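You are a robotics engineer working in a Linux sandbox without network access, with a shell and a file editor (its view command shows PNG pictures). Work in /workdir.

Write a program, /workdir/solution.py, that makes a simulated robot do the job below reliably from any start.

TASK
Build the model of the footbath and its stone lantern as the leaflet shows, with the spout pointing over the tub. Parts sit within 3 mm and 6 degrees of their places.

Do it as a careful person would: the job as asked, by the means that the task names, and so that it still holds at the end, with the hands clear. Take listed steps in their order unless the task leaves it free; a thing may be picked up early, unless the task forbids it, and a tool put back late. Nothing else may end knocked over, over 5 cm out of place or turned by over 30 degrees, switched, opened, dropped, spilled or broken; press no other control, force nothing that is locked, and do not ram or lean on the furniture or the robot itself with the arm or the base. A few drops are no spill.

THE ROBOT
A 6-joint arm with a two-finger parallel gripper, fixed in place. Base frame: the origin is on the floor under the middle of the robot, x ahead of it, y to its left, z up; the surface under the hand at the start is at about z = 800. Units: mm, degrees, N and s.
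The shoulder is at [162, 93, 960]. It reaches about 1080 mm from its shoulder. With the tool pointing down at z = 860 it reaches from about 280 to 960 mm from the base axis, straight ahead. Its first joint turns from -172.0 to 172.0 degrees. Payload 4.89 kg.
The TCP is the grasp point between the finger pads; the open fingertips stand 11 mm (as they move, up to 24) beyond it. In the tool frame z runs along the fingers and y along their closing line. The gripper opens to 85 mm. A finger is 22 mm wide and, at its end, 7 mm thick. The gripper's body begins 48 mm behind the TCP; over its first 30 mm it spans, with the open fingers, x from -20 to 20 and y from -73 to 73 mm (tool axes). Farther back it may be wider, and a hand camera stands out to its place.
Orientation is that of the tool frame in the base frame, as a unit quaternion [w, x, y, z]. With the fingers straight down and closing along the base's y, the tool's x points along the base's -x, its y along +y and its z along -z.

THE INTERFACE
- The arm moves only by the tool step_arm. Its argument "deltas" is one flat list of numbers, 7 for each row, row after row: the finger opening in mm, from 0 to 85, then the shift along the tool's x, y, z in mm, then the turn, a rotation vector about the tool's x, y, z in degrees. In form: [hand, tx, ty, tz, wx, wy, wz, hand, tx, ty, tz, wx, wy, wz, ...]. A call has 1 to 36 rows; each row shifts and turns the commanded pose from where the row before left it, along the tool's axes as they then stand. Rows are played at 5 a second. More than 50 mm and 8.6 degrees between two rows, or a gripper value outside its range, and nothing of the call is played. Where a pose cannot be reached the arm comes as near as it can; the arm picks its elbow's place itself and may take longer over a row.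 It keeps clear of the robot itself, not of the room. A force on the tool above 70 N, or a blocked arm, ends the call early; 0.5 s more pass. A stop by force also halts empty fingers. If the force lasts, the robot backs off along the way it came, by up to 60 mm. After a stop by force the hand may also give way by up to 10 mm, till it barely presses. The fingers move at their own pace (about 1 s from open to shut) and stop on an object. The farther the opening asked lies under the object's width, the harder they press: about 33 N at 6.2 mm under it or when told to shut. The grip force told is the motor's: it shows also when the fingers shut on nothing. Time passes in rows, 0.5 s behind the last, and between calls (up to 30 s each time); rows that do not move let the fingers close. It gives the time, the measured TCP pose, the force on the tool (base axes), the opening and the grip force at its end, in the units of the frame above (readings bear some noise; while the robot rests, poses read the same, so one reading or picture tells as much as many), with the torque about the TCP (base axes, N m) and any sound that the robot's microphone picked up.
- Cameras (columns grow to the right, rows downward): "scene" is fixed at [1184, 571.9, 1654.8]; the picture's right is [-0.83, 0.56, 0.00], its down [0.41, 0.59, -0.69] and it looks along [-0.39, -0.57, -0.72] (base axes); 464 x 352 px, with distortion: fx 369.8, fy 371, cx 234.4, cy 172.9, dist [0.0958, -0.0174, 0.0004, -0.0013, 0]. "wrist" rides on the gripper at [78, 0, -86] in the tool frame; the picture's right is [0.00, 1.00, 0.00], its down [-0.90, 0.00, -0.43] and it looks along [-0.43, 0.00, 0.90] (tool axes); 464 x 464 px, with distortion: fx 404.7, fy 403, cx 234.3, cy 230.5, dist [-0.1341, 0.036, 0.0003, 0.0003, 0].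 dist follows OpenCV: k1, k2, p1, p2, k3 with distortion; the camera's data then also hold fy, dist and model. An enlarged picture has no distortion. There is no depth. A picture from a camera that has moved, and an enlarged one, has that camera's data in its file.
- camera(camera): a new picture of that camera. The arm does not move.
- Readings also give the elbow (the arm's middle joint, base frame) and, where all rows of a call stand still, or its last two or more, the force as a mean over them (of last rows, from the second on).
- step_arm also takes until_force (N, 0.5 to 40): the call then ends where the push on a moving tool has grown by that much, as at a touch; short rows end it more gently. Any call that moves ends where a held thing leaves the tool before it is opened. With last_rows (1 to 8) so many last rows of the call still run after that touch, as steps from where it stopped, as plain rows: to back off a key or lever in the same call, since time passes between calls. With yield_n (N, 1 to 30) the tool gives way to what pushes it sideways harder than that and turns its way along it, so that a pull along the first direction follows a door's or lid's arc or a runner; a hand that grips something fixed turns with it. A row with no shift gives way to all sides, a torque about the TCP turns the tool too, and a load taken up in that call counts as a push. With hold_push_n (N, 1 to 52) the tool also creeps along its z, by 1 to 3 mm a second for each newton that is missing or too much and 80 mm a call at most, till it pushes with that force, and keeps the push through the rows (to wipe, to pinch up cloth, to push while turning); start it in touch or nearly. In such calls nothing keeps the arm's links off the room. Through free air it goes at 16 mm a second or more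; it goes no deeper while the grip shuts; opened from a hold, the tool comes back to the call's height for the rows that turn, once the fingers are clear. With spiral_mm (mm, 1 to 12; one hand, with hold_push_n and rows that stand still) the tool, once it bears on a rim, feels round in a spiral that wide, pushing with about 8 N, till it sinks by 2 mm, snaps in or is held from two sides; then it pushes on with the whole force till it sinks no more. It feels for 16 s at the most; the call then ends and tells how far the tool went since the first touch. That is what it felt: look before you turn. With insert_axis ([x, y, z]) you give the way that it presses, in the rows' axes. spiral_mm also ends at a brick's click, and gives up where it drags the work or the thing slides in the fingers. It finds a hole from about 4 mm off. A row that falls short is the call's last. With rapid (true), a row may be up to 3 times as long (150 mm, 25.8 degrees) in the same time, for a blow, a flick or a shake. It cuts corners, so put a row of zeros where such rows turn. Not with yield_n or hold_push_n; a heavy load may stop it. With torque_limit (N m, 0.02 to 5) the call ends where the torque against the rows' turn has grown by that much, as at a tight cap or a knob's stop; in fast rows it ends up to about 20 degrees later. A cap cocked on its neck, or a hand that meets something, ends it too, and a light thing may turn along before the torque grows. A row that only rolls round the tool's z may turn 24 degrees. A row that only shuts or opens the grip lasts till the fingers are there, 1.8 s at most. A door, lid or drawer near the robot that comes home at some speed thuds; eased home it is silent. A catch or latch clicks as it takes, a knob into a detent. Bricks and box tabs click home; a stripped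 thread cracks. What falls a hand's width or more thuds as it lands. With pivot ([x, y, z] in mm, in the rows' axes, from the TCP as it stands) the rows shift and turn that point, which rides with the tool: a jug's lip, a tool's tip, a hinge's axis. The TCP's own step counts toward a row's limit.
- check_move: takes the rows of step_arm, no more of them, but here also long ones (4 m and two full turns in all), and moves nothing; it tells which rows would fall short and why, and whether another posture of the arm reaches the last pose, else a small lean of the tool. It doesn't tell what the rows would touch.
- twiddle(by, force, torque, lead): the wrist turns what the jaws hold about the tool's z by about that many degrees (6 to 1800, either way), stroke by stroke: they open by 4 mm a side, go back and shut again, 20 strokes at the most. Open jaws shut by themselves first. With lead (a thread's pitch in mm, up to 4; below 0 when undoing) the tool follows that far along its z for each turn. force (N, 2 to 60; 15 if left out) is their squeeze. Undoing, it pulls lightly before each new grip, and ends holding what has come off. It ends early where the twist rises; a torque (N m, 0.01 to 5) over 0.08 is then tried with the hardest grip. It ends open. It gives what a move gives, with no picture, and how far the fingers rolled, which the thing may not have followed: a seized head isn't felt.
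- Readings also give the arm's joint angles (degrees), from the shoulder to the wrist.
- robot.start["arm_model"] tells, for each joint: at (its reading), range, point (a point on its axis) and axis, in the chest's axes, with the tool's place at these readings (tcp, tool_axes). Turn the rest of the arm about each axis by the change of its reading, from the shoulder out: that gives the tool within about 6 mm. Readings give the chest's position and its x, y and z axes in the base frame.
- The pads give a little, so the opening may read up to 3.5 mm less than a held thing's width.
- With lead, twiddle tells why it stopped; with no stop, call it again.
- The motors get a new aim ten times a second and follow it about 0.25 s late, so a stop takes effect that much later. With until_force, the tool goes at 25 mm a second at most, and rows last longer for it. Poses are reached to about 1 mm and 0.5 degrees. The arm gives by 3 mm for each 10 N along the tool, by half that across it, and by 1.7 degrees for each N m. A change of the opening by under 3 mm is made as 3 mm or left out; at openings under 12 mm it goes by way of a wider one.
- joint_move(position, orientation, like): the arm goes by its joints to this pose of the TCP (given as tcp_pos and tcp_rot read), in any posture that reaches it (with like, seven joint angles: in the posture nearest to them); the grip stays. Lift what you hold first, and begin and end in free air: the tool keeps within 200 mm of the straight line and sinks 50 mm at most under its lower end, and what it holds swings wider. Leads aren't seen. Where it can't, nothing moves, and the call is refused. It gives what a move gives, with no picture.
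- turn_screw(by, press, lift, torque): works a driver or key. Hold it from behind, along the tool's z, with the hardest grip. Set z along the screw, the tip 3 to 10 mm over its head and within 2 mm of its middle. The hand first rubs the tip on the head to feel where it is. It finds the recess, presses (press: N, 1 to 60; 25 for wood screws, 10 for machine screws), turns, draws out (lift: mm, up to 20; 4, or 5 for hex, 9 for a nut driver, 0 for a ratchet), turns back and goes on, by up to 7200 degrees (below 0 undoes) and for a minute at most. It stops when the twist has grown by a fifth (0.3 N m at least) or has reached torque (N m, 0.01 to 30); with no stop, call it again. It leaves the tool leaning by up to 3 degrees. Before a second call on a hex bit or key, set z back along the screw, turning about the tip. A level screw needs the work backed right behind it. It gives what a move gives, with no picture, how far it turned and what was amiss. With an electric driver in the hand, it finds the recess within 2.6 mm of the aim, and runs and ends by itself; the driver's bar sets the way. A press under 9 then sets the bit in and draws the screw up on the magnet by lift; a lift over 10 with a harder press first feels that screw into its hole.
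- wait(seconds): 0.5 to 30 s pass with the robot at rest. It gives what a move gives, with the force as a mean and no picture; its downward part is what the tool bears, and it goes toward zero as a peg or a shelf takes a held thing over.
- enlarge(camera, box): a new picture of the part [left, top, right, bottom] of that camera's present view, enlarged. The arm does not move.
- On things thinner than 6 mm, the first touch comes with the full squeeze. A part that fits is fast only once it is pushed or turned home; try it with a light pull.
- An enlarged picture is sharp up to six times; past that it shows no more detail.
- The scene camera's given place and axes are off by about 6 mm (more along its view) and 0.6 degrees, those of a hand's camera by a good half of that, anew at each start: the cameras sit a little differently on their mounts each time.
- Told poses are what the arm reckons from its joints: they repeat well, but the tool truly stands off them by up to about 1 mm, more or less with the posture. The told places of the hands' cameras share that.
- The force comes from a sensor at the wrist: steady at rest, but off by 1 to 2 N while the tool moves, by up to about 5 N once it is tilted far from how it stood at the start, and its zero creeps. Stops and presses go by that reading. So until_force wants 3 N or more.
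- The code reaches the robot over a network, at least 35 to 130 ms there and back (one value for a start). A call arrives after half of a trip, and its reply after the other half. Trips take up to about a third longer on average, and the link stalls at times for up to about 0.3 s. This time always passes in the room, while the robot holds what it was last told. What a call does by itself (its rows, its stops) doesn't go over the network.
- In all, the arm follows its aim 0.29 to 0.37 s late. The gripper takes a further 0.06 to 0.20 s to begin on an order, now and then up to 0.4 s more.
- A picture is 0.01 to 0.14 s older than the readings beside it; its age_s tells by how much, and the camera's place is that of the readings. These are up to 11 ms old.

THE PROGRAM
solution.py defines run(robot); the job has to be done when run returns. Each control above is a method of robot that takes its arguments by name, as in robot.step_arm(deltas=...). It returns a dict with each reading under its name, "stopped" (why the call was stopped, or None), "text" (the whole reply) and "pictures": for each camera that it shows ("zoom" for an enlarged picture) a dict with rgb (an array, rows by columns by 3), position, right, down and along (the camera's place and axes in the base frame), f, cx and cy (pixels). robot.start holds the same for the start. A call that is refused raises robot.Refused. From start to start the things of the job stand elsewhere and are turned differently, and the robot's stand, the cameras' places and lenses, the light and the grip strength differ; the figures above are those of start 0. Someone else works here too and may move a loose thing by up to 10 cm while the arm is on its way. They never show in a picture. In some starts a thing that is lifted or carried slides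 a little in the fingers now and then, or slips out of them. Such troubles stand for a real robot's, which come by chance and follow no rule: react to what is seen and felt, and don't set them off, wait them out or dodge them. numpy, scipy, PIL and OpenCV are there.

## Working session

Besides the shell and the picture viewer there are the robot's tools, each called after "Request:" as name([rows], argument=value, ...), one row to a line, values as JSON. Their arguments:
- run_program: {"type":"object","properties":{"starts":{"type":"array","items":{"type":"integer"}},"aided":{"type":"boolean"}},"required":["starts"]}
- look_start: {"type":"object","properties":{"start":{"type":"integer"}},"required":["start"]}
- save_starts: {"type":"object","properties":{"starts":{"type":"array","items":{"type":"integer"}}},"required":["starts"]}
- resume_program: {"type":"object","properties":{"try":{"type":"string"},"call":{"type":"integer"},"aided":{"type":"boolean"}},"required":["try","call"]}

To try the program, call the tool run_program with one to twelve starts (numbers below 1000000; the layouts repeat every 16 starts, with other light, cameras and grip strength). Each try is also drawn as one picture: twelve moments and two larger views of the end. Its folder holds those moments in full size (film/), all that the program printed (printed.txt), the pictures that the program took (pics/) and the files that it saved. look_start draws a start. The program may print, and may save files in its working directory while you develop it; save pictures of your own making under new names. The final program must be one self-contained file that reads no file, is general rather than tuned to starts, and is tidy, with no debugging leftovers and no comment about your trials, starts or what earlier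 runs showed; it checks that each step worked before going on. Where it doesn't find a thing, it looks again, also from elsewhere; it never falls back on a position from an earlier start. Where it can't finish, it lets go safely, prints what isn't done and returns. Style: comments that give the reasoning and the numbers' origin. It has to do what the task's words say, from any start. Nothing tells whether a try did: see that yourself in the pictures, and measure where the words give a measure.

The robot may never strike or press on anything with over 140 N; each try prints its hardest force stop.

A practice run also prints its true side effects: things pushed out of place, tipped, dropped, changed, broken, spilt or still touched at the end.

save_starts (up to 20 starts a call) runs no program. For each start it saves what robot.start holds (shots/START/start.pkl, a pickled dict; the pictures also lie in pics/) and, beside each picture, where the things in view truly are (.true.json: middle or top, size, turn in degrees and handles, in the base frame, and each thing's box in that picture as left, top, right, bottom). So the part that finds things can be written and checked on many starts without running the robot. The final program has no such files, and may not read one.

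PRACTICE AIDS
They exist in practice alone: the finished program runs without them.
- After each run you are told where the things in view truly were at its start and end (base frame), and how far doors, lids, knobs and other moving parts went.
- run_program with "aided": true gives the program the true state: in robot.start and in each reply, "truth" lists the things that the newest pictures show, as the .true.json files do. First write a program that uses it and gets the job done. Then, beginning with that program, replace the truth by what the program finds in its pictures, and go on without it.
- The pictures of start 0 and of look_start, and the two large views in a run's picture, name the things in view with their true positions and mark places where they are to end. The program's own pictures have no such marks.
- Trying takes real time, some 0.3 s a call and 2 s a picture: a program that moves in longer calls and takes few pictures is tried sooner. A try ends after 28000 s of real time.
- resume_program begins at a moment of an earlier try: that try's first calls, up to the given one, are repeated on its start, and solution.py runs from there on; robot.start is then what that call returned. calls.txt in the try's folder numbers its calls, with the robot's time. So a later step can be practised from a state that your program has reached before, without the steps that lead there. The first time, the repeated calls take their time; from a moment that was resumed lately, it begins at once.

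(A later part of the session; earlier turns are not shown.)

View /workdir/view/a.png

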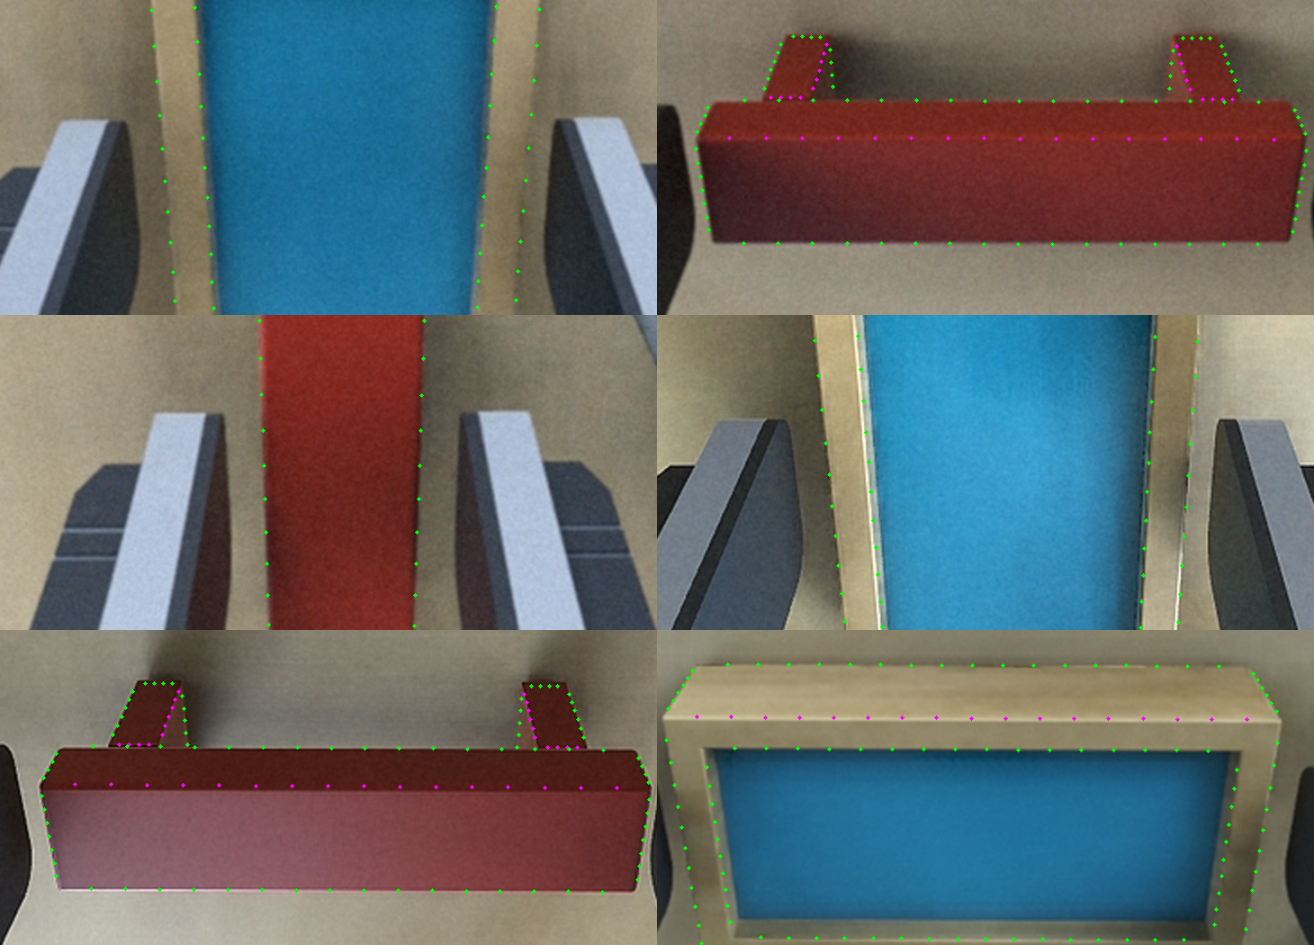

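```bash
cd /workdir && ls -la . src dev && wc -l src/* dev/* && cat build.py ed.py
```

```text
.:
total 316
drwxr-xr-x  9 agent agent  4096 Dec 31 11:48 .
drwxr-xr-x 22 root  root   4096 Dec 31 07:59 ..
-rw-r--r--  1 agent agent  1418 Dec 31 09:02 bases.pkl
-rw-r--r--  1 agent agent   659 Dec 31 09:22 build.py
-rw-r--r--  1 agent agent  7828 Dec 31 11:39 calibs.pkl
drwxr-xr-x  2 agent agent  4096 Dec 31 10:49 dev
-rw-r--r--  1 agent agent  1757 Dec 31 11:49 e1.py
-rw-r--r--  1 agent agent   367 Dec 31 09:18 ed.py
-rw-r--r--  1 agent agent  6356 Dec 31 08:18 explore_lib.py
-rw-r--r--  1 agent agent  3710 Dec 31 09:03 fix.pkl
-rw-r--r--  1 agent agent   212 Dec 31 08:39 he18.pkl
-rw-r--r--  1 agent agent 61807 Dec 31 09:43 layouts.pkl
-rw-r--r--  1 agent agent   700 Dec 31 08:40 m1.py
-rw-r--r--  1 agent agent  5034 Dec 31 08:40 m2.py
-rw-r--r--  1 agent agent   797 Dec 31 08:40 m3.py
-rw-r--r--  1 agent agent  4330 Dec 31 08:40 measure.py
-rw-r--r--  1 agent agent   626 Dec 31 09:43 mklayouts.py
-rw-r--r--  1 agent agent   842 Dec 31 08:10 mont.py
-rw-r--r--  1 agent agent  3592 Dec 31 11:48 newcal.pkl
drwxr-xr-x  2 agent agent  4096 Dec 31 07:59 pics
drwxr-xr-x 46 agent agent  4096 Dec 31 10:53 runs
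drwxr-xr-x 26 agent agent  4096 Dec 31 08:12 shots
-rw-r--r--  1 agent agent   415 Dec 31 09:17 show.py
-rw-r--r--  1 agent agent 77100 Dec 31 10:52 solution.py
drwxr-xr-x  2 agent agent  4096 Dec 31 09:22 src
drwxr-xr-x  3 agent agent  4096 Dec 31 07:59 start0
-rw-r--r--  1 agent agent  1223 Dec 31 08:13 t1.py
-rw-r--r--  1 agent agent   559 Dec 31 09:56 t10.py
-rw-r--r--  1 agent agent  1188 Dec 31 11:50 t11.py
-rw-r--r--  1 agent agent  1217 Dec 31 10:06 t12.py
-rw-r--r--  1 agent agent  2474 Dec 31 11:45 t13.py
-rw-r--r--  1 agent agent   862 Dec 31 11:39 t14.py
-rw-r--r--  1 agent agent  2218 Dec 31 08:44 t2.py
-rw-r--r--  1 agent agent  1052 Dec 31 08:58 t3.py
-rw-r--r--  1 agent agent  1001 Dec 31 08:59 t4.py
-rw-r--r--  1 agent agent  1643 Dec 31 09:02 t5.py
-rw-r--r--  1 agent agent  1039 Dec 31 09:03 t6.py
-rw-r--r--  1 agent agent  1776 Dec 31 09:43 t7.py
-rw-r--r--  1 agent agent  1963 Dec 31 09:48 t8.py
-rw-r--r--  1 agent agent  1492 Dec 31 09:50 t9.py
drwxr-xr-x  2 agent agent  4096 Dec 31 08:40 view

dev:
total 56
drwxr-xr-x 2 agent agent 4096 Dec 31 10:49 .
drwxr-xr-x 9 agent agent 4096 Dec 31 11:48 ..
-rw-r--r-- 1 agent agent 4807 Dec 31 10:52 log.py
-rw-r--r-- 1 agent agent  710 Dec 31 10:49 pos.py
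-rw-r--r-- 1 agent agent 1088 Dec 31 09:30 probe.py
-rw-r--r-- 1 agent agent  679 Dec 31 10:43 roofmap.py
-rw-r--r-- 1 agent agent 1026 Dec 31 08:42 survey0.py
-rw-r--r-- 1 agent agent  281 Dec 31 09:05 survey1.py
-rw-r--r-- 1 agent agent  783 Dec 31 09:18 touch.py
-rw-r--r-- 1 agent agent  847 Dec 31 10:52 try1.py
-rw-r--r-- 1 agent agent  532 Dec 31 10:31 try2.py
-rw-r--r-- 1 agent agent  684 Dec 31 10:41 under.py
-rw-r--r-- 1 agent agent 2094 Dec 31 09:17 util.py

src:
total 96
drwxr-xr-x 2 agent agent  4096 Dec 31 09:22 .
drwxr-xr-x 9 agent agent  4096 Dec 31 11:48 ..
-rw-r--r-- 1 agent agent  1637 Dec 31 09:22 a_head.py
-rw-r--r-- 1 agent agent 15263 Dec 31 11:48 b_shape.py
-rw-r--r-- 1 agent agent  9958 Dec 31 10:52 c_arm.py
-rw-r--r-- 1 agent agent 11620 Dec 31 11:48 d_view.py
-rw-r--r-- 1 agent agent 12576 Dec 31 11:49 e_fit.py
-rw-r--r-- 1 agent agent  5041 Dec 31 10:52 f_grip.py
-rw-r--r-- 1 agent agent 10917 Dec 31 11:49 g_shop.py
-rw-r--r-- 1 agent agent  7190 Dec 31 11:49 h_build.py
   70 src/a_head.py
  307 src/b_shape.py
  218 src/c_arm.py
  219 src/d_view.py
  230 src/e_fit.py
  103 src/f_grip.py
  193 src/g_shop.py
  154 src/h_build.py
   62 dev/log.py
   14 dev/pos.py
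   22 dev/probe.py
    9 dev/roofmap.py
   17 dev/survey0.py
    6 dev/survey1.py
   12 dev/touch.py
   14 dev/try1.py
    9 dev/try2.py
   14 dev/under.py
   28 dev/util.py
 1701 total
import sys,glob
s=''.join(open(f).read() for f in sorted(glob.glob('/workdir/src/*.py')))
for d in sys.argv[1:]: s+='\n\n'+open(f'/workdir/dev/{d}.py').read()
open('/workdir/solution.py','w').write(s)
# undefined-name check
import symtable,builtins
top=symtable.symtable(s,'solution.py','exec'); known={x.get_name() for x in top.get_symbols() if x.is_assigned() or x.is_imported()}|set(dir(builtins))
def walk(t):
    for x in t.get_symbols():
        if x.is_global() and x.is_referenced() and x.get_name() not in known: print('UNDEFINED',x.get_name(),'in',t.get_name())
    for c in t.get_children(): walk(c)
walk(top); print('built',s.count('\n'),'lines')
def sub(path,old,new):
    s=open('/workdir/'+path).read(); assert s.count(old)==1,(path,s.count(old),old[:80]); open('/workdir/'+path,'w').write(s.replace(old,new))
def cut(path,a,b,new):
    s=open('/workdir/'+path).read(); assert s.count(a)==1,(path,s.count(a),a); i=s.index(a); j=s.index(b,i+1) if b else len(s); open('/workdir/'+path,'w').write(s[:i]+new+s[j:])
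```

```bash
cd /workdir && cat src/a_head.py src/b_shape.py
```

```text
"""Builds the footbath model and its stone lantern in the leaflet's order."""
import itertools
from collections import Counter
from functools import cached_property, lru_cache

import cv2
import numpy as np
from scipy import ndimage
from scipy.spatial import ConvexHull, cKDTree
from scipy.spatial.distance import cdist
from scipy.spatial.transform import Rotation

# ------------------------------------------------------------------ poses
# A pose is a 4 x 4 matrix. Lengths are in mm, angles in degrees.

X, Y, Z = np.eye(3)


def unit(v):
    v = np.asarray(v, float)
    return v / np.maximum(np.linalg.norm(v, axis=-1, keepdims=True), 1e-9)


def shift(x=0.0, y=0.0, z=0.0):
    pose = np.eye(4)
    pose[:3, 3] = x, y, z
    return pose


def turn(x=0.0, y=0.0, z=0.0):
    """The turn by this rotation vector."""
    pose = np.eye(4)
    pose[:3, :3] = cv2.Rodrigues(np.radians([x, y, z]))[0]
    return pose


def inverse(pose):
    out = np.eye(4)
    out[:3, :3] = pose[:3, :3].T
    out[:3, 3] = -pose[:3, 3] @ pose[:3, :3]
    return out


def carry(pose, points):
    return np.asarray(points, float) @ pose[:3, :3].T + pose[:3, 3]


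def rotvec(pose):
    return Rotation.from_matrix(pose[:3, :3]).as_rotvec(degrees=True)


def heading(v):
    return float(np.degrees(np.arctan2(v[1], v[0])))


def angle(a, b):
    return float(np.degrees(np.arccos(np.clip(unit(a) @ unit(b), -1, 1))))


def norm(v):
    return float(np.linalg.norm(v))


def lengths(vectors):
    return np.linalg.norm(vectors, axis=-1)


def nudge(step):
    """Six numbers (shift, then turn) as a pose."""
    return shift(*step[:3]) @ turn(*step[3:])


# ----------------------------------------------------------------- shapes

# The paints as ranges of log(red / green), log(blue / green) and log(brightness), each less
# the table's in the same picture, which cancels the camera's colour cast and exposure.
PAINTS = {
    "red": ((0.45, -0.2, -1.5), (1.3, 0.3, 0.1)),
    "brown": ((0.10, -0.15, -1.8), (0.36, 0.2, -0.55)),
    "slate": ((-0.34, 0.22, -1.5), (-0.12, 0.48, -0.42)),
    "stone": ((-0.26, 0.12, -1.3), (-0.06, 0.34, 0.0)),
    "white": ((-0.24, 0.13, -0.7), (-0.06, 0.34, 0.9)),
    "water": ((-1.8, 0.2, -1.0), (-0.5, 0.7, 0.2)),
    "green": ((-0.8, -0.9, -1.3), (-0.16, -0.05, 0.1)),
    "yellow": ((-0.05, -1.0, -1.0), (0.25, -0.3, 0.4)),
}


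def rect(z, length, width, x=0.0, y=0.0):
    return [(x + a * length / 2, y + b * width / 2, z)
            for a, b in ((-1, -1), (1, -1), (1, 1), (-1, 1))]


def circle(centre, u, v, count=12):
    a = np.linspace(0, 2 * np.pi, count, endpoint=False)[:, None]
    return centre + np.cos(a) * np.asarray(u) + np.sin(a) * np.asarray(v)


class Solid:
    """A convex body skinned over rings of corners. Its edges are rounded by
    `bevel`; on a `smooth` one they show only as its outline."""

    def __init__(self, paint, rings, bevel=0.0, smooth=False):
        rings = np.array(rings, float)
        levels, n = rings.shape[:2]
        self.paint, self.rings, self.bevel, self.smooth, self.marks = paint, rings, bevel, smooth, []
        self.corners = rings.reshape(-1, 3)
        loops = [list(range(n)), list(range((levels - 1) * n, levels * n))]
        loops += [[k * n + i, k * n + (i + 1) % n, (k + 1) * n + (i + 1) % n, (k + 1) * n + i]
                  for k in range(levels - 1) for i in range(n)]
        self.faces, sides = [], {}
        for loop in loops:
            face = self.corners[loop]
            normal = unit(np.cross(face, np.roll(face, -1, 0)).sum(0))
            normal *= np.sign(normal @ (face[0] - self.corners.mean(0)))
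            self.faces.append((face, normal))
            for pair in zip(loop, loop[1:] + loop[:1]):
                sides.setdefault(tuple(sorted(pair)), []).append(normal)
        self.edges = [(self.corners[i], self.corners[j], *two) for (i, j), two in sides.items()]
        self.normals = np.array([normal for _, normal in self.faces])
        self.offsets = np.array([normal @ face[0] for face, normal in self.faces])

    def outside(self, points):
        """About how far the points lie outside (below 0: inside)."""
        return (points @ self.normals.T - self.offsets).max(1)

    def hides(self, points, eye, grow):
        """Whether the solid, grown by so much, cuts each point's line of sight."""
        depth = points @ self.normals.T - self.offsets - grow
        slope = (eye - points) @ self.normals.T
        slope[np.abs(slope) < 1e-9] = 1e-9
        cut = -depth / slope
        enter = np.where(slope < 0, cut, 0).max(1, initial=0)
        return enter < np.where(slope > 0, cut, 1).min(1, initial=1)


def block(paint, *levels, x=0.0, y=0.0, bevel=0.0):
    """An upright solid through rectangles, each given as (z, length, width)."""
    return Solid(paint, [rect(*level, x, y) for level in levels], bevel)


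def prism(paint, outline, length, bevel=0.0):
    """An outline of (y, z) corners drawn out along x."""
    return Solid(paint, [[(x, y, z) for y, z in outline] for x in (-length / 2, length / 2)], bevel)


def spread(corners, spacing):
    """Points all over a convex face, its edges included."""
    corners = np.asarray(corners, float)
    u = unit(corners[1] - corners[0])
    v = np.cross(unit(np.cross(u, corners[2] - corners[1])), u)
    flat = (corners - corners[0]) @ np.stack([u, v], 1)
    axes = [np.arange(lo + spacing / 2, hi, spacing) for lo, hi in zip(flat.min(0), flat.max(0))]
    grid = np.stack(np.meshgrid(*axes), -1).reshape(-1, 2)
    for a, b in zip(flat, np.roll(flat, -1, 0)):
        grid = grid[(grid - a) @ [a[1] - b[1], b[0] - a[0]] > 0]
    rim = [np.linspace(a, b, int(norm(b - a) / spacing) + 1, endpoint=False)
           for a, b in zip(corners, np.roll(corners, -1, 0))]
    return np.vstack(rim + [corners[0] + grid @ np.stack([u, v])])


class Shape:
    """A kind of thing, upright, with its origin under its middle.

    marks: (paint, corners, normal) of holes and painted patches.
    turns: into how many like positions a full turn about z brings it.
    flats: pairs of faces for the pads, as (axis across them, low corner, high corner).
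    """

    def __init__(self, name, solids, marks=(), turns=1, flats=(), reversible=False):
        self.name, self.solids, self.turns, self.flats = name, solids, turns, flats
        self.marks = [(paint, np.array(corners, float), n) for paint, corners, n in marks]
        for solid in solids:
            solid.marks = [mark for mark in self.marks if solid.outside(mark[1]).max() < 0.5]
        self.paints = {solid.paint for solid in solids} | {mark[0] for mark in marks}
        self.corners = np.vstack([solid.corners for solid in solids])
        self.middle = middle_of(self.corners)
        self.painted = np.vstack([solid.corners for solid in solids if solid.paint in PAINTS]
                                 + [corners for paint, corners, _ in self.marks if paint in PAINTS] or [self.corners])
        self.paint_middle, self.paint_length = middle_of(self.painted), np.ptp(self.painted, axis=0).max()
        self.radius = np.linalg.norm(self.corners - self.middle, axis=1).max()
        self.height = self.corners[:, 2].max()
        self.likes = [turn(z=360 * k / turns) for k in range(turns)]
        if reversible:
            self.likes += [like @ shift(z=self.height) @ turn(x=180) for like in self.likes]
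        faces = [face for solid in solids for face, _ in solid.faces]
        self.skin = np.vstack([spread(face, max(3, self.radius / 30)) for face in faces])
        self.rough = thin_out(self.skin, max(8, self.radius / 14))
        self._sample_edges()

    def _sample_edges(self):
        edges = [(*edge, solid.bevel, solid.smooth) for solid in self.solids
                 for edge in solid.edges if edge[2] @ edge[3] < 0.999]
        edges += [(a, b, n, n, 0.0, False) for _, corners, n in self.marks
                  for a, b in zip(corners, np.roll(corners, -1, 0))]
        # Short edges are sampled more densely: they alone fix a beam along its length.
        samples = [(a + (b - a) * t, unit(b - a), *rest) for a, b, *rest in edges
                   for t in np.linspace(0, 1, int(norm(b - a) ** 0.65) + 3)[1:-1]]
        self.edge_points = [np.array(column) for column in zip(*samples)]

    def outside(self, points):
        return np.min([solid.outside(points) for solid in self.solids], 0)

    @cached_property
    def balance(self):
        """About where the centre of mass is."""
        return np.average([solid.corners.mean(0) for solid in self.solids], 0,
                          [ConvexHull(solid.corners).volume for solid in self.solids])

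    @cached_property
    def rests(self):
        """The ways in which it can lie on the table, upright first: on each face
        of its hull that has the centre of mass above it."""
        hull = ConvexHull(self.corners).equations
        rests = [shift(z=TABLE)]
        for plane in hull:
            up = -plane[:3]
            under = self.balance + up * (plane[:3] @ self.balance + plane[3])
            known = any(angle(up, like[:3, :3] @ rest[2, :3]) < 2 for rest in rests for like in self.likes)
            if not known and (hull[:, :3] @ under + hull[:, 3]).max() < 0.01:
                axis = unit(np.cross(up, Z)) if up[2] > -0.999 else X
                rests.append(shift(z=TABLE - plane[3]) @ turn(*axis * angle(up, Z)))
        return rests


def middle_of(points):
    return (points.min(0) + points.max(0)) / 2


def thin_out(points, cell):
    return points[np.unique(np.round(points / cell), axis=0, return_index=True)[1]]


def hole(z, length, width, x=0.0, y=0.0, normal=Z):
    return "hole", rect(z, length, width, x, y), normal


def patches(paint, y, x_range, z_range, turns):
    """A patch on the side at y, repeated round the z axis."""
    (x0, x1), (z0, z1) = x_range, z_range
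    corners = [(x0, y, z0), (x1, y, z0), (x1, y, z1), (x0, y, z1)]
    ways = [turn(z=360 * k / turns) for k in range(turns)]
    return [(paint, carry(way, corners), way[:3, 1]) for way in ways]


def foot(paint, length, width, top=10.0, x=0.0):
    """A chamfered tenon that points down."""
    return block(paint, (0, length - 3.5, width - 3.5), (2.5, length, width), (top, length, width), x=x)


def peg(paint, bottom, top, tip, chamfer):
    """A chamfered tenon that points up."""
    return block(paint, (bottom, 8, 8), (top - chamfer, 8, 8), (top, tip, tip))


def beam(name, paint, length, mortises):
    marks = [hole(z, size, 8.6, x, normal=normal) for x, size in mortises
             for z, normal in ((0, -Z), (11, Z))]
    flats = [(axis, (-length / 2, -8, 0), (length / 2, 8, 11)) for axis in (1, 2)]
    return Shape(name, [block(paint, (0, length, 16), (11, length, 16))], marks, 2, flats, True)


# The kit's sizes, measured by fitting these shapes to enlarged pictures from several sides.
TABLE = 800.0
DECK = 18.0     # the base's upper face over the table
BASE = Shape(
    "base", [block("plate", (2, 230, 144), (DECK, 230, 144), x=22)],
    [hole(DECK, 9.4, 9.4, x, y) for x, y in ((-58, -42), (-58, 42), (58, -42), (58, 42), (-50, 0), (112, -44))]
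    + [hole(DECK, 6.5, 16.5, x, y) for x in (-26, 26) for y in (-34, 34)]
    + [("plate", rect(DECK, 76.7, 40.9), Z),
       ("green", circle((110.3, 26, DECK + 0.2), 19.8 * X, 33.7 * Y, 24), Z)])
TUB = Shape(
    "tub", [block("wood", (0, 72.5, 36.5), (2.5, 76, 40), (17, 76, 40))],
    [("water", rect(17, 67, 31), Z)], 2,
    [(1, (-38, -20, 2.5), (38, 20, 17)), (0, (-38, -20, 2.5), (38, 20, 17))])
SPOUT = Shape(
    "spout",
    [foot("green", 9, 9), block("green", (10, 14, 14), (40, 14, 14), bevel=2.5),
     Solid("green", [circle(centre, (0.72, 0, 2.91), 3 * Y) for centre in ((6, 0, 33.4), (23.3, 0, 29.1))],
           smooth=True)],
    flats=[(1, (-6, -7, 11), (6, 7, 39))])
BENCH = Shape(
    "bench",
    [foot("red", 6, 15.8, 17, x) for x in (-26, 26)] + [block("red", (17, 70, 15.8), (25, 70, 15.8), bevel=0.7)],
    turns=2, flats=[(axis, (-35, -8, 17), (35, 8, 25)) for axis in (1, 0)])
POST = Shape(
    "post",
    [foot("brown", 9, 9), block("brown", (10, 14, 14), (72, 14, 14), bevel=0.6), peg("brown", 72, 93.5, 4, 3)],
    turns=4, flats=[(axis, (-7, -7, 10), (7, 7, 72)) for axis in (0, 1)])
SHORT_BEAM = beam("short beam", "red", 114, ((-42, 8.6), (0, 24.4), (42, 8.6)))
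LONG_BEAM = beam("long beam", "brown", 160, ((-58, 8.6), (58, 8.6)))
GABLE = Shape(
    "gable",
    [foot("brown", 24, 8), block("white", (10, 65, 12), (26.4, 65, 12), (41, 16, 12)), peg("brown", 41, 51, 4, 3)],
    [mark for x, top in ((-19, 32), (0, 41), (19, 32)) for mark in patches("brown", 6.2, (x - 2, x + 2), (10, top), 2)],
    2, [(1, (-16, -6, 10), (16, 6, 39))])
ROOF = Shape(
    "roof",
    [prism("slate", [(12 * s, 33), (66 * s, 0), (66 * s, 5), (12 * s, 36.5)], 168) for s in (-1, 1)]
    + [block("slate", (33, 172, 24), (52.5, 172, 24))],
    [hole(52.5, 24.6, 10.5)], 2, [(1, (-86, -12, 40), (86, 12, 52.5))])
VENT = Shape(
    "steam vent",
    [foot("brown", 24, 10), block("white", (10, 36, 22), (23, 36, 22)),
     prism("slate", [(-16, 23), (16, 23), (16, 31), (0, 38), (-16, 31)], 46, 0.7)],
    turns=2, flats=[(1, (-23, -16, 23), (23, 16, 31)), (0, (-23, -14, 23), (23, 14, 34))])
PILLAR = Shape(
    "stone pillar",
    [foot("stone", 9, 9), block("stone", (10, 16, 16), (38, 16, 16), bevel=1.6), peg("stone", 38, 45.5, 4.6, 2.4)],
    turns=4, flats=[(axis, (-8, -8, 11), (8, 8, 37)) for axis in (0, 1)])
LIGHT_BOX = Shape(
    "light box", [block("stone", (0, 24, 24), (20, 24, 24), bevel=1.0), peg("stone", 20, 27, 4.6, 2.4)],
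    patches("yellow", 12.2, (-5.5, 5.5), (6, 16), 4) + [hole(0, 8.6, 8.6, normal=-Z)],
    4, [(axis, (-12, -12, 0), (12, 12, 20)) for axis in (0, 1)])
HAT = Shape(
    "stone hat",
    [block("stone", (0, 36, 36), (9, 36, 36), (18, 7, 7), bevel=0.6),
     Solid("stone", [circle(z * Z, r * X, r * Y) for z, r in ((17.5, 3.6), (20, 4.7), (22.4, 4.1), (27, 0.5))],
           smooth=True)],
    [hole(0, 8.6, 8.6, normal=-Z)], 4, [(axis, (-18, -18, 0), (18, 18, 9)) for axis in (0, 1)])
RACK = Shape(
    "rack", [block("wood", (0, 190, 130), (18, 190, 130))],
    [hole(18, length, 10.5, x, -45) for x, length in ((-75, 10.5), (-25, 10.5), (60, 25.2))])
# The leaflet is an A3 sheet on a board that leans back by 30 degrees, with a foot behind it.
LEAFLET = Shape(
    "leaflet", [prism("white", [(0, 0), (4, 0), (153, 262), (149, 264)], 422),
                block("white", (0, 422, 188), (2, 422, 188), y=98)])
# The fully open pads in the tool's frame: dark rubber on bright plates, with rounded tips.
PADS = Shape(
    "pads", [block("pad", (-28, 22, 6.65), (8.3, 22, 6.65), (10.4, 18, 6.65), y=y) for y in (-46.18, 46.18)],
    [("pad", [(11.05, side * y, z) for y, z in ((44.4, -28), (49.5, -28), (49.5, 8.3), (44.4, 8.3))], X)
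     for side in (-1, 1)])

RACKED = ([(POST, shift(x, 45, 8)) for x in (-75, -25, 25, 75)]
          + [(GABLE, shift(x, 0, 8)) for x in (-50, 50)])
# The posts shade the rack to their own colour, so the full rack is found by its edges alone.
FULL_RACK = Shape(
    "rack", RACK.solids + [Solid("wood", carry(pose, solid.rings), solid.bevel)
                           for shape, pose in RACKED for solid in shape.solids], RACK.marks)

# The leaflet's steps 2 to 13: the part, its place on the base, and how deep its joint is.
# The tub goes in before the spout, whose pipe (its x axis) then points over it.
STEPS = (
    [(TUB, shift(0, 0, DECK - 6), 6), (SPOUT, shift(-50, 0, DECK - 10), 10)]
    + [(BENCH, shift(0, y, DECK - 6), 6) for y in (34, -34)]
    + [(POST, shift(x, y, DECK - 10), 10) for y in (42, -42) for x in (58, -58)]
    + [(SHORT_BEAM, shift(x, 0, DECK + 62) @ turn(z=90), 21.5) for x in (-58, 58)]
    + [(LONG_BEAM, shift(0, y, DECK + 73), 10.5) for y in (42, -42)]
    + [(GABLE, shift(x, 0, DECK + 63) @ turn(z=90), 10) for x in (58, -58)]
    + [(LONG_BEAM, shift(0, 0, DECK + 104), 10), (ROOF, shift(0, 0, DECK + 76), 10),
       (VENT, shift(0, 0, DECK + 118.5), 10), (PILLAR, shift(112, -44, DECK - 10), 10),
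       (LIGHT_BOX, shift(112, -44, DECK + 28), 7.5), (HAT, shift(112, -44, DECK + 48), 7)])
KIT = [shape for shape, _, _ in STEPS]


class Body:
    """A thing in the room. `seat` is its place on the base once it is built in."""

    def __init__(self, shape, pose):
        self.shape, self.pose, self.seat = shape, pose, None

    @property
    def middle(self):
        return carry(self.pose, self.shape.middle)

    @property
    def corners(self):
        return carry(self.pose, self.shape.corners)

    def overhangs(self, points, margin=0.0):
        """Which points lie within its outline as seen from above."""
        sides = ConvexHull(self.corners[:, :2]).equations
        return (points[:, :2] @ sides[:, :2].T + sides[:, 2]).max(1) < margin


def without(bodies, *left_out):
    return [body for body in bodies if body not in left_out]
```

```bash
cd /workdir && cat src/c_arm.py
```

```text
# ---------------------------------------------------------------- the arm

# Lengths as robot.start["arm_model"] tells them.
SHOULDER = np.array([60.0, 0.0, 960.0])     # on the first joint's axis
UPPER_ARM, FOREARM, WRIST_ASIDE, WRIST_LINK, WRIST_TO_TCP = 425.0, 392.0, 134.0, 100.0, 242.1
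DOWN = turn(y=180)


class Trouble(Exception):
    """A step did not work out; the message says how."""


class Dropped(Trouble):
    """The held part has left the fingers."""


def posture(tool):
    """The last joint's angle and the links as (end, end, radius), elbow up;
    None where that is out of reach or near a joint's end or a singular posture."""
    along = tool[:3, 2]
    wrist = tool[:3, 3] - WRIST_TO_TCP * along
    out = wrist - SHOULDER
    if np.hypot(*out[:2]) < 300:
        return None
    first = np.arctan2(out[1], out[0]) - np.arcsin(WRIST_ASIDE / np.hypot(*out[:2]))
    ahead = np.array([np.cos(first), np.sin(first), 0])
    aside = np.array([-ahead[1], ahead[0], 0])
    link = unit((along @ ahead) * Z - along[2] * ahead)
    knuckle = wrist - WRIST_LINK * link
    r, h = (knuckle - SHOULDER) @ ahead, knuckle[2] - SHOULDER[2]
    bend = (r * r + h * h - UPPER_ARM ** 2 - FOREARM ** 2) / (2 * UPPER_ARM * FOREARM)
    if not -0.85 < bend < 0.975 or abs(along @ aside) > 0.93:     # elbow within 13 to 148 degrees
        return None
    second = np.arctan2(r, h) - np.arctan2(FOREARM * np.sqrt(1 - bend ** 2), UPPER_ARM + FOREARM * bend)
    elbow = SHOULDER + UPPER_ARM * (np.sin(second) * ahead + np.cos(second) * Z)
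    roll = np.degrees(np.arctan2(link @ tool[:3, 1], -link @ tool[:3, 0]))
    forearm_end = knuckle - 127 * aside
    return roll, [(SHOULDER + 138 * aside, elbow + 138 * aside, 62), (elbow, elbow + 160 * aside, 68),
                  (elbow, forearm_end, 64), (forearm_end - 20 * aside, knuckle, 62), (knuckle, wrist, 55),
                  (wrist, tool[:3, 3] - 110 * along, 48)]


def fingertip(opening):
    """How far the tips stand beyond the TCP: they swing on 57 mm links, from 11 to 24 mm."""
    return min(24.0, np.sqrt(57.15 ** 2 - (opening / 2 - 5) ** 2) - 32.1)


def hand_boxes(opening):
    """The half of the hand at y > 0 as boxes (low corner, high corner), from the stated
    sizes and from pictures: pad, finger, two links, body, barrel, camera with its stalk."""
    y, tip = opening / 2, fingertip(opening)
    return np.array([[(-11, y, tip - 38), (11, y + 7.5, tip)],
                     [(-8, y + 7, tip - 38), (8, y + 15, tip - 4)],
                     [(-20, y + 2, -48), (20, y + 24, tip - 34)],
                     [(-20, y + 2, -48), (20, min(73, y + 42), tip - 46)],
                     [(-20, 0, -80), (20, 73, -48)],
                     [(-38, 0, -145), (38, 40, -74)],
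                     [(38, 0, -122), (104, 20, -76)]])


def hand_gap(points, opening):
    """The least distance from the hand of points given in the tool's frame."""
    points = np.column_stack([points[:, 0], np.abs(points[:, 1]), points[:, 2]])
    points = points[((points > (-65, -1, -170)) & (points < (130, 100, 50))).all(1)]
    gap = 25.0
    for low, high in hand_boxes(opening) if len(points) else ():
        beyond = np.maximum(np.maximum(low - points, points - high), 0)
        gap = min(gap, np.sqrt(np.einsum("ij,ij->i", beyond, beyond).min()))
    return gap


def hand_height(tool, opening):
    """The height of the hand's lowest corner over the table."""
    up = np.array([tool[2, 0], -abs(tool[2, 1]), tool[2, 2]])
    return tool[2, 3] + (hand_boxes(opening) * up).min(1).sum(1).min() - TABLE


def between(start, end, stride=42.0, swing=7.5):
    """Poses from after start to end, a row apart. The hand rolls the way that
    keeps the last joint within its range."""
    ends = posture(start), posture(end)
    lean = unit(np.cross(start[:3, 2], end[:3, 2])) * angle(start[:3, 2], end[:3, 2])
    twist = heading((inverse(turn(*lean) @ start) @ end)[:3, 0])
    if all(ends):
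        twist += 360 * round((ends[1][0] - ends[0][0] - twist) / 360)
    way = end[:3, 3] - start[:3, 3]
    count = int(max(norm(way) / stride, np.hypot(norm(lean), twist) / swing)) + 1
    poses = []
    for t in np.arange(1, count + 1) / count:
        pose = turn(*lean * t) @ start @ turn(z=twist * t)
        pose[:3, 3] = start[:3, 3] + way * t
        poses.append(pose)
    return poses


class Room:
    """What the arm has to keep clear of, as points on the things' faces."""

    def __init__(self, bodies):
        none = [np.zeros((0, 3))]
        self.skin = np.vstack(none + [carry(body.pose, body.shape.skin) for body in bodies])
        self.rough = np.vstack(none + [carry(body.pose, body.shape.rough) for body in bodies])
        self.tall = self.rough[self.rough[:, 2] > TABLE + 60]
        self.tree = cKDTree(self.rough)

    def reaches(self, tool, margin=16.0, roll_limit=168.0):
        """Whether the arm can take this pose with its links clear."""
        found = posture(tool)
        if not found or abs(found[0]) > roll_limit:
            return False
        for a, b, radius in found[1]:
            offsets = self.tall - a
            offsets -= np.clip(offsets @ (b - a) / ((b - a) @ (b - a)), 0, 1)[:, None] * (b - a)
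            nearest = np.sqrt(np.einsum("ij,ij->i", offsets, offsets).min(initial=1e9))
            if min(nearest, a[2] - TABLE, b[2] - TABLE) < radius + margin:
                return False
        return True

    def gap(self, tool, opening):
        """The hand's distance from the things, up to 25 mm."""
        return hand_gap(carry(inverse(tool), self.skin), opening)

    def free(self, tool, opening, load, margin):
        """Whether arm, hand and load (points in the tool's frame) pass here."""
        if hand_height(tool, opening) < margin or not self.reaches(tool, max(12.0, margin), 173.0):
            return False
        if hand_gap(carry(inverse(tool), self.rough), opening) < margin:
            return False
        if load is None:
            return True
        load = carry(tool, load)
        return (load[:, 2].min() > TABLE + margin
                and self.tree.query(load, distance_upper_bound=margin)[0].min() >= margin)

    def route(self, start, end, opening, load=None):
        """A clear way as a list of poses, or None. It keeps 20 mm off everything,
        less only near its two ends."""
        def clear(pose):
            travelled = min(norm(pose[:3, 3] - other[:3, 3]) for other in (start, end))
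            return travelled < 1 or self.free(pose, opening, load, min(20.0, 1 + travelled / 4))

        for stations in self._detours(start, end):
            legs = list(zip([start] + stations, stations + [end]))
            if all(map(clear, stations)) and all(clear(pose) for leg in legs for pose in between(*leg, 18.0)):
                return [pose for leg in legs for pose in between(*leg)]
        return None

    @staticmethod
    def _detours(start, end):
        def raised(pose, z, inward):
            toward = unit((SHOULDER - pose[:3, 3]) * (1, 1, 0))
            rise = max(0.0, z - pose[2, 3])
            return [shift(*(rise * (Z + inward * toward))) @ pose] if rise > 1 else []

        if norm(start[:2, 3] - end[:2, 3]) < 40:
            yield []
        # From 130 mm up, hand and load pass over any loose part, wherever it has got to.
        heights = TABLE + np.array([130, 170, 210, 250, 300, 350, 400])
        for z, inward in itertools.product(heights, (0.0, 0.4, 1.0)):
            yield raised(start, z, inward) + raised(end, z, inward)
        direct = between(start, end, 10.0)
        for z, share, radius in itertools.product(heights[1:], (0.5, 0.0, 0.99), (700, 780, 600)):
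            via = direct[int(share * len(direct))].copy()
            toward = unit((direct[len(direct) // 2][:3, 3] - SHOULDER) * (1, 1, 0))
            via[:3, 3] = *(SHOULDER + radius * toward)[:2], z
            for lift, inward in ((z, 0.0), (z, 0.5), (heights[0], 0.4)):
                yield raised(start, lift, inward) + [via] + raised(end, lift, inward)


class Arm:
    """Turns poses into rows and keeps the last readings."""

    def __init__(self, robot):
        self.robot = robot
        self.asked = 85.0       # the opening that the rows ask for
        self._read(robot.start)

    def _read(self, reply):
        w, x, y, z = reply["tcp_rot"]
        self.tool = shift(*reply["tcp_pos"])
        self.tool[:3, :3] = Rotation.from_quat([x, y, z, w]).as_matrix()
        self.opening, self.roll = reply["opening"], reply["joint angles"][-1]
        self.force = np.array(reply.get("mean force", reply["ft_force"]))

    def play(self, poses, still=2, **options):
        """Goes through the poses, then stands for some rows so that the arm stops
        ringing. Returns why it was stopped, or None."""
        poses = list(poses) or [self.tool]
        poses += poses[-1:] * still
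        while poses:
            poses = between(self.tool, poses[0], 48.0, 8.3) + poses[1:]
            batch, poses = poses[:36], poses[36:]
            steps = [inverse(a) @ b for a, b in zip([self.tool] + batch, batch)]
            rows = [float(n) for step in steps for n in (self.asked, *step[:3, 3], *rotvec(step))]
            reply = self.robot.step_arm(deltas=rows, **options)
            self._read(reply)
            if reply["stopped"]:
                return reply["stopped"]
        return None

    def line(self, goal, stride=42.0, still=2, **options):
        return self.play(between(self.tool, goal, stride), still, **options)

    def settle(self, goal):
        """The joints stick, by up to 0.7 mm at the tool: asks again for what is missing."""
        for _ in range(3):
            self.line(goal)
            if norm((self.tool - goal)[:2, 3]) < 0.35:
                return

    def fingers(self, opening):
        self.asked = float(np.clip(opening, 0, 85))
        self.play([], still=2)

    def rest(self):
        self._read(self.robot.wait(seconds=0.5))
```

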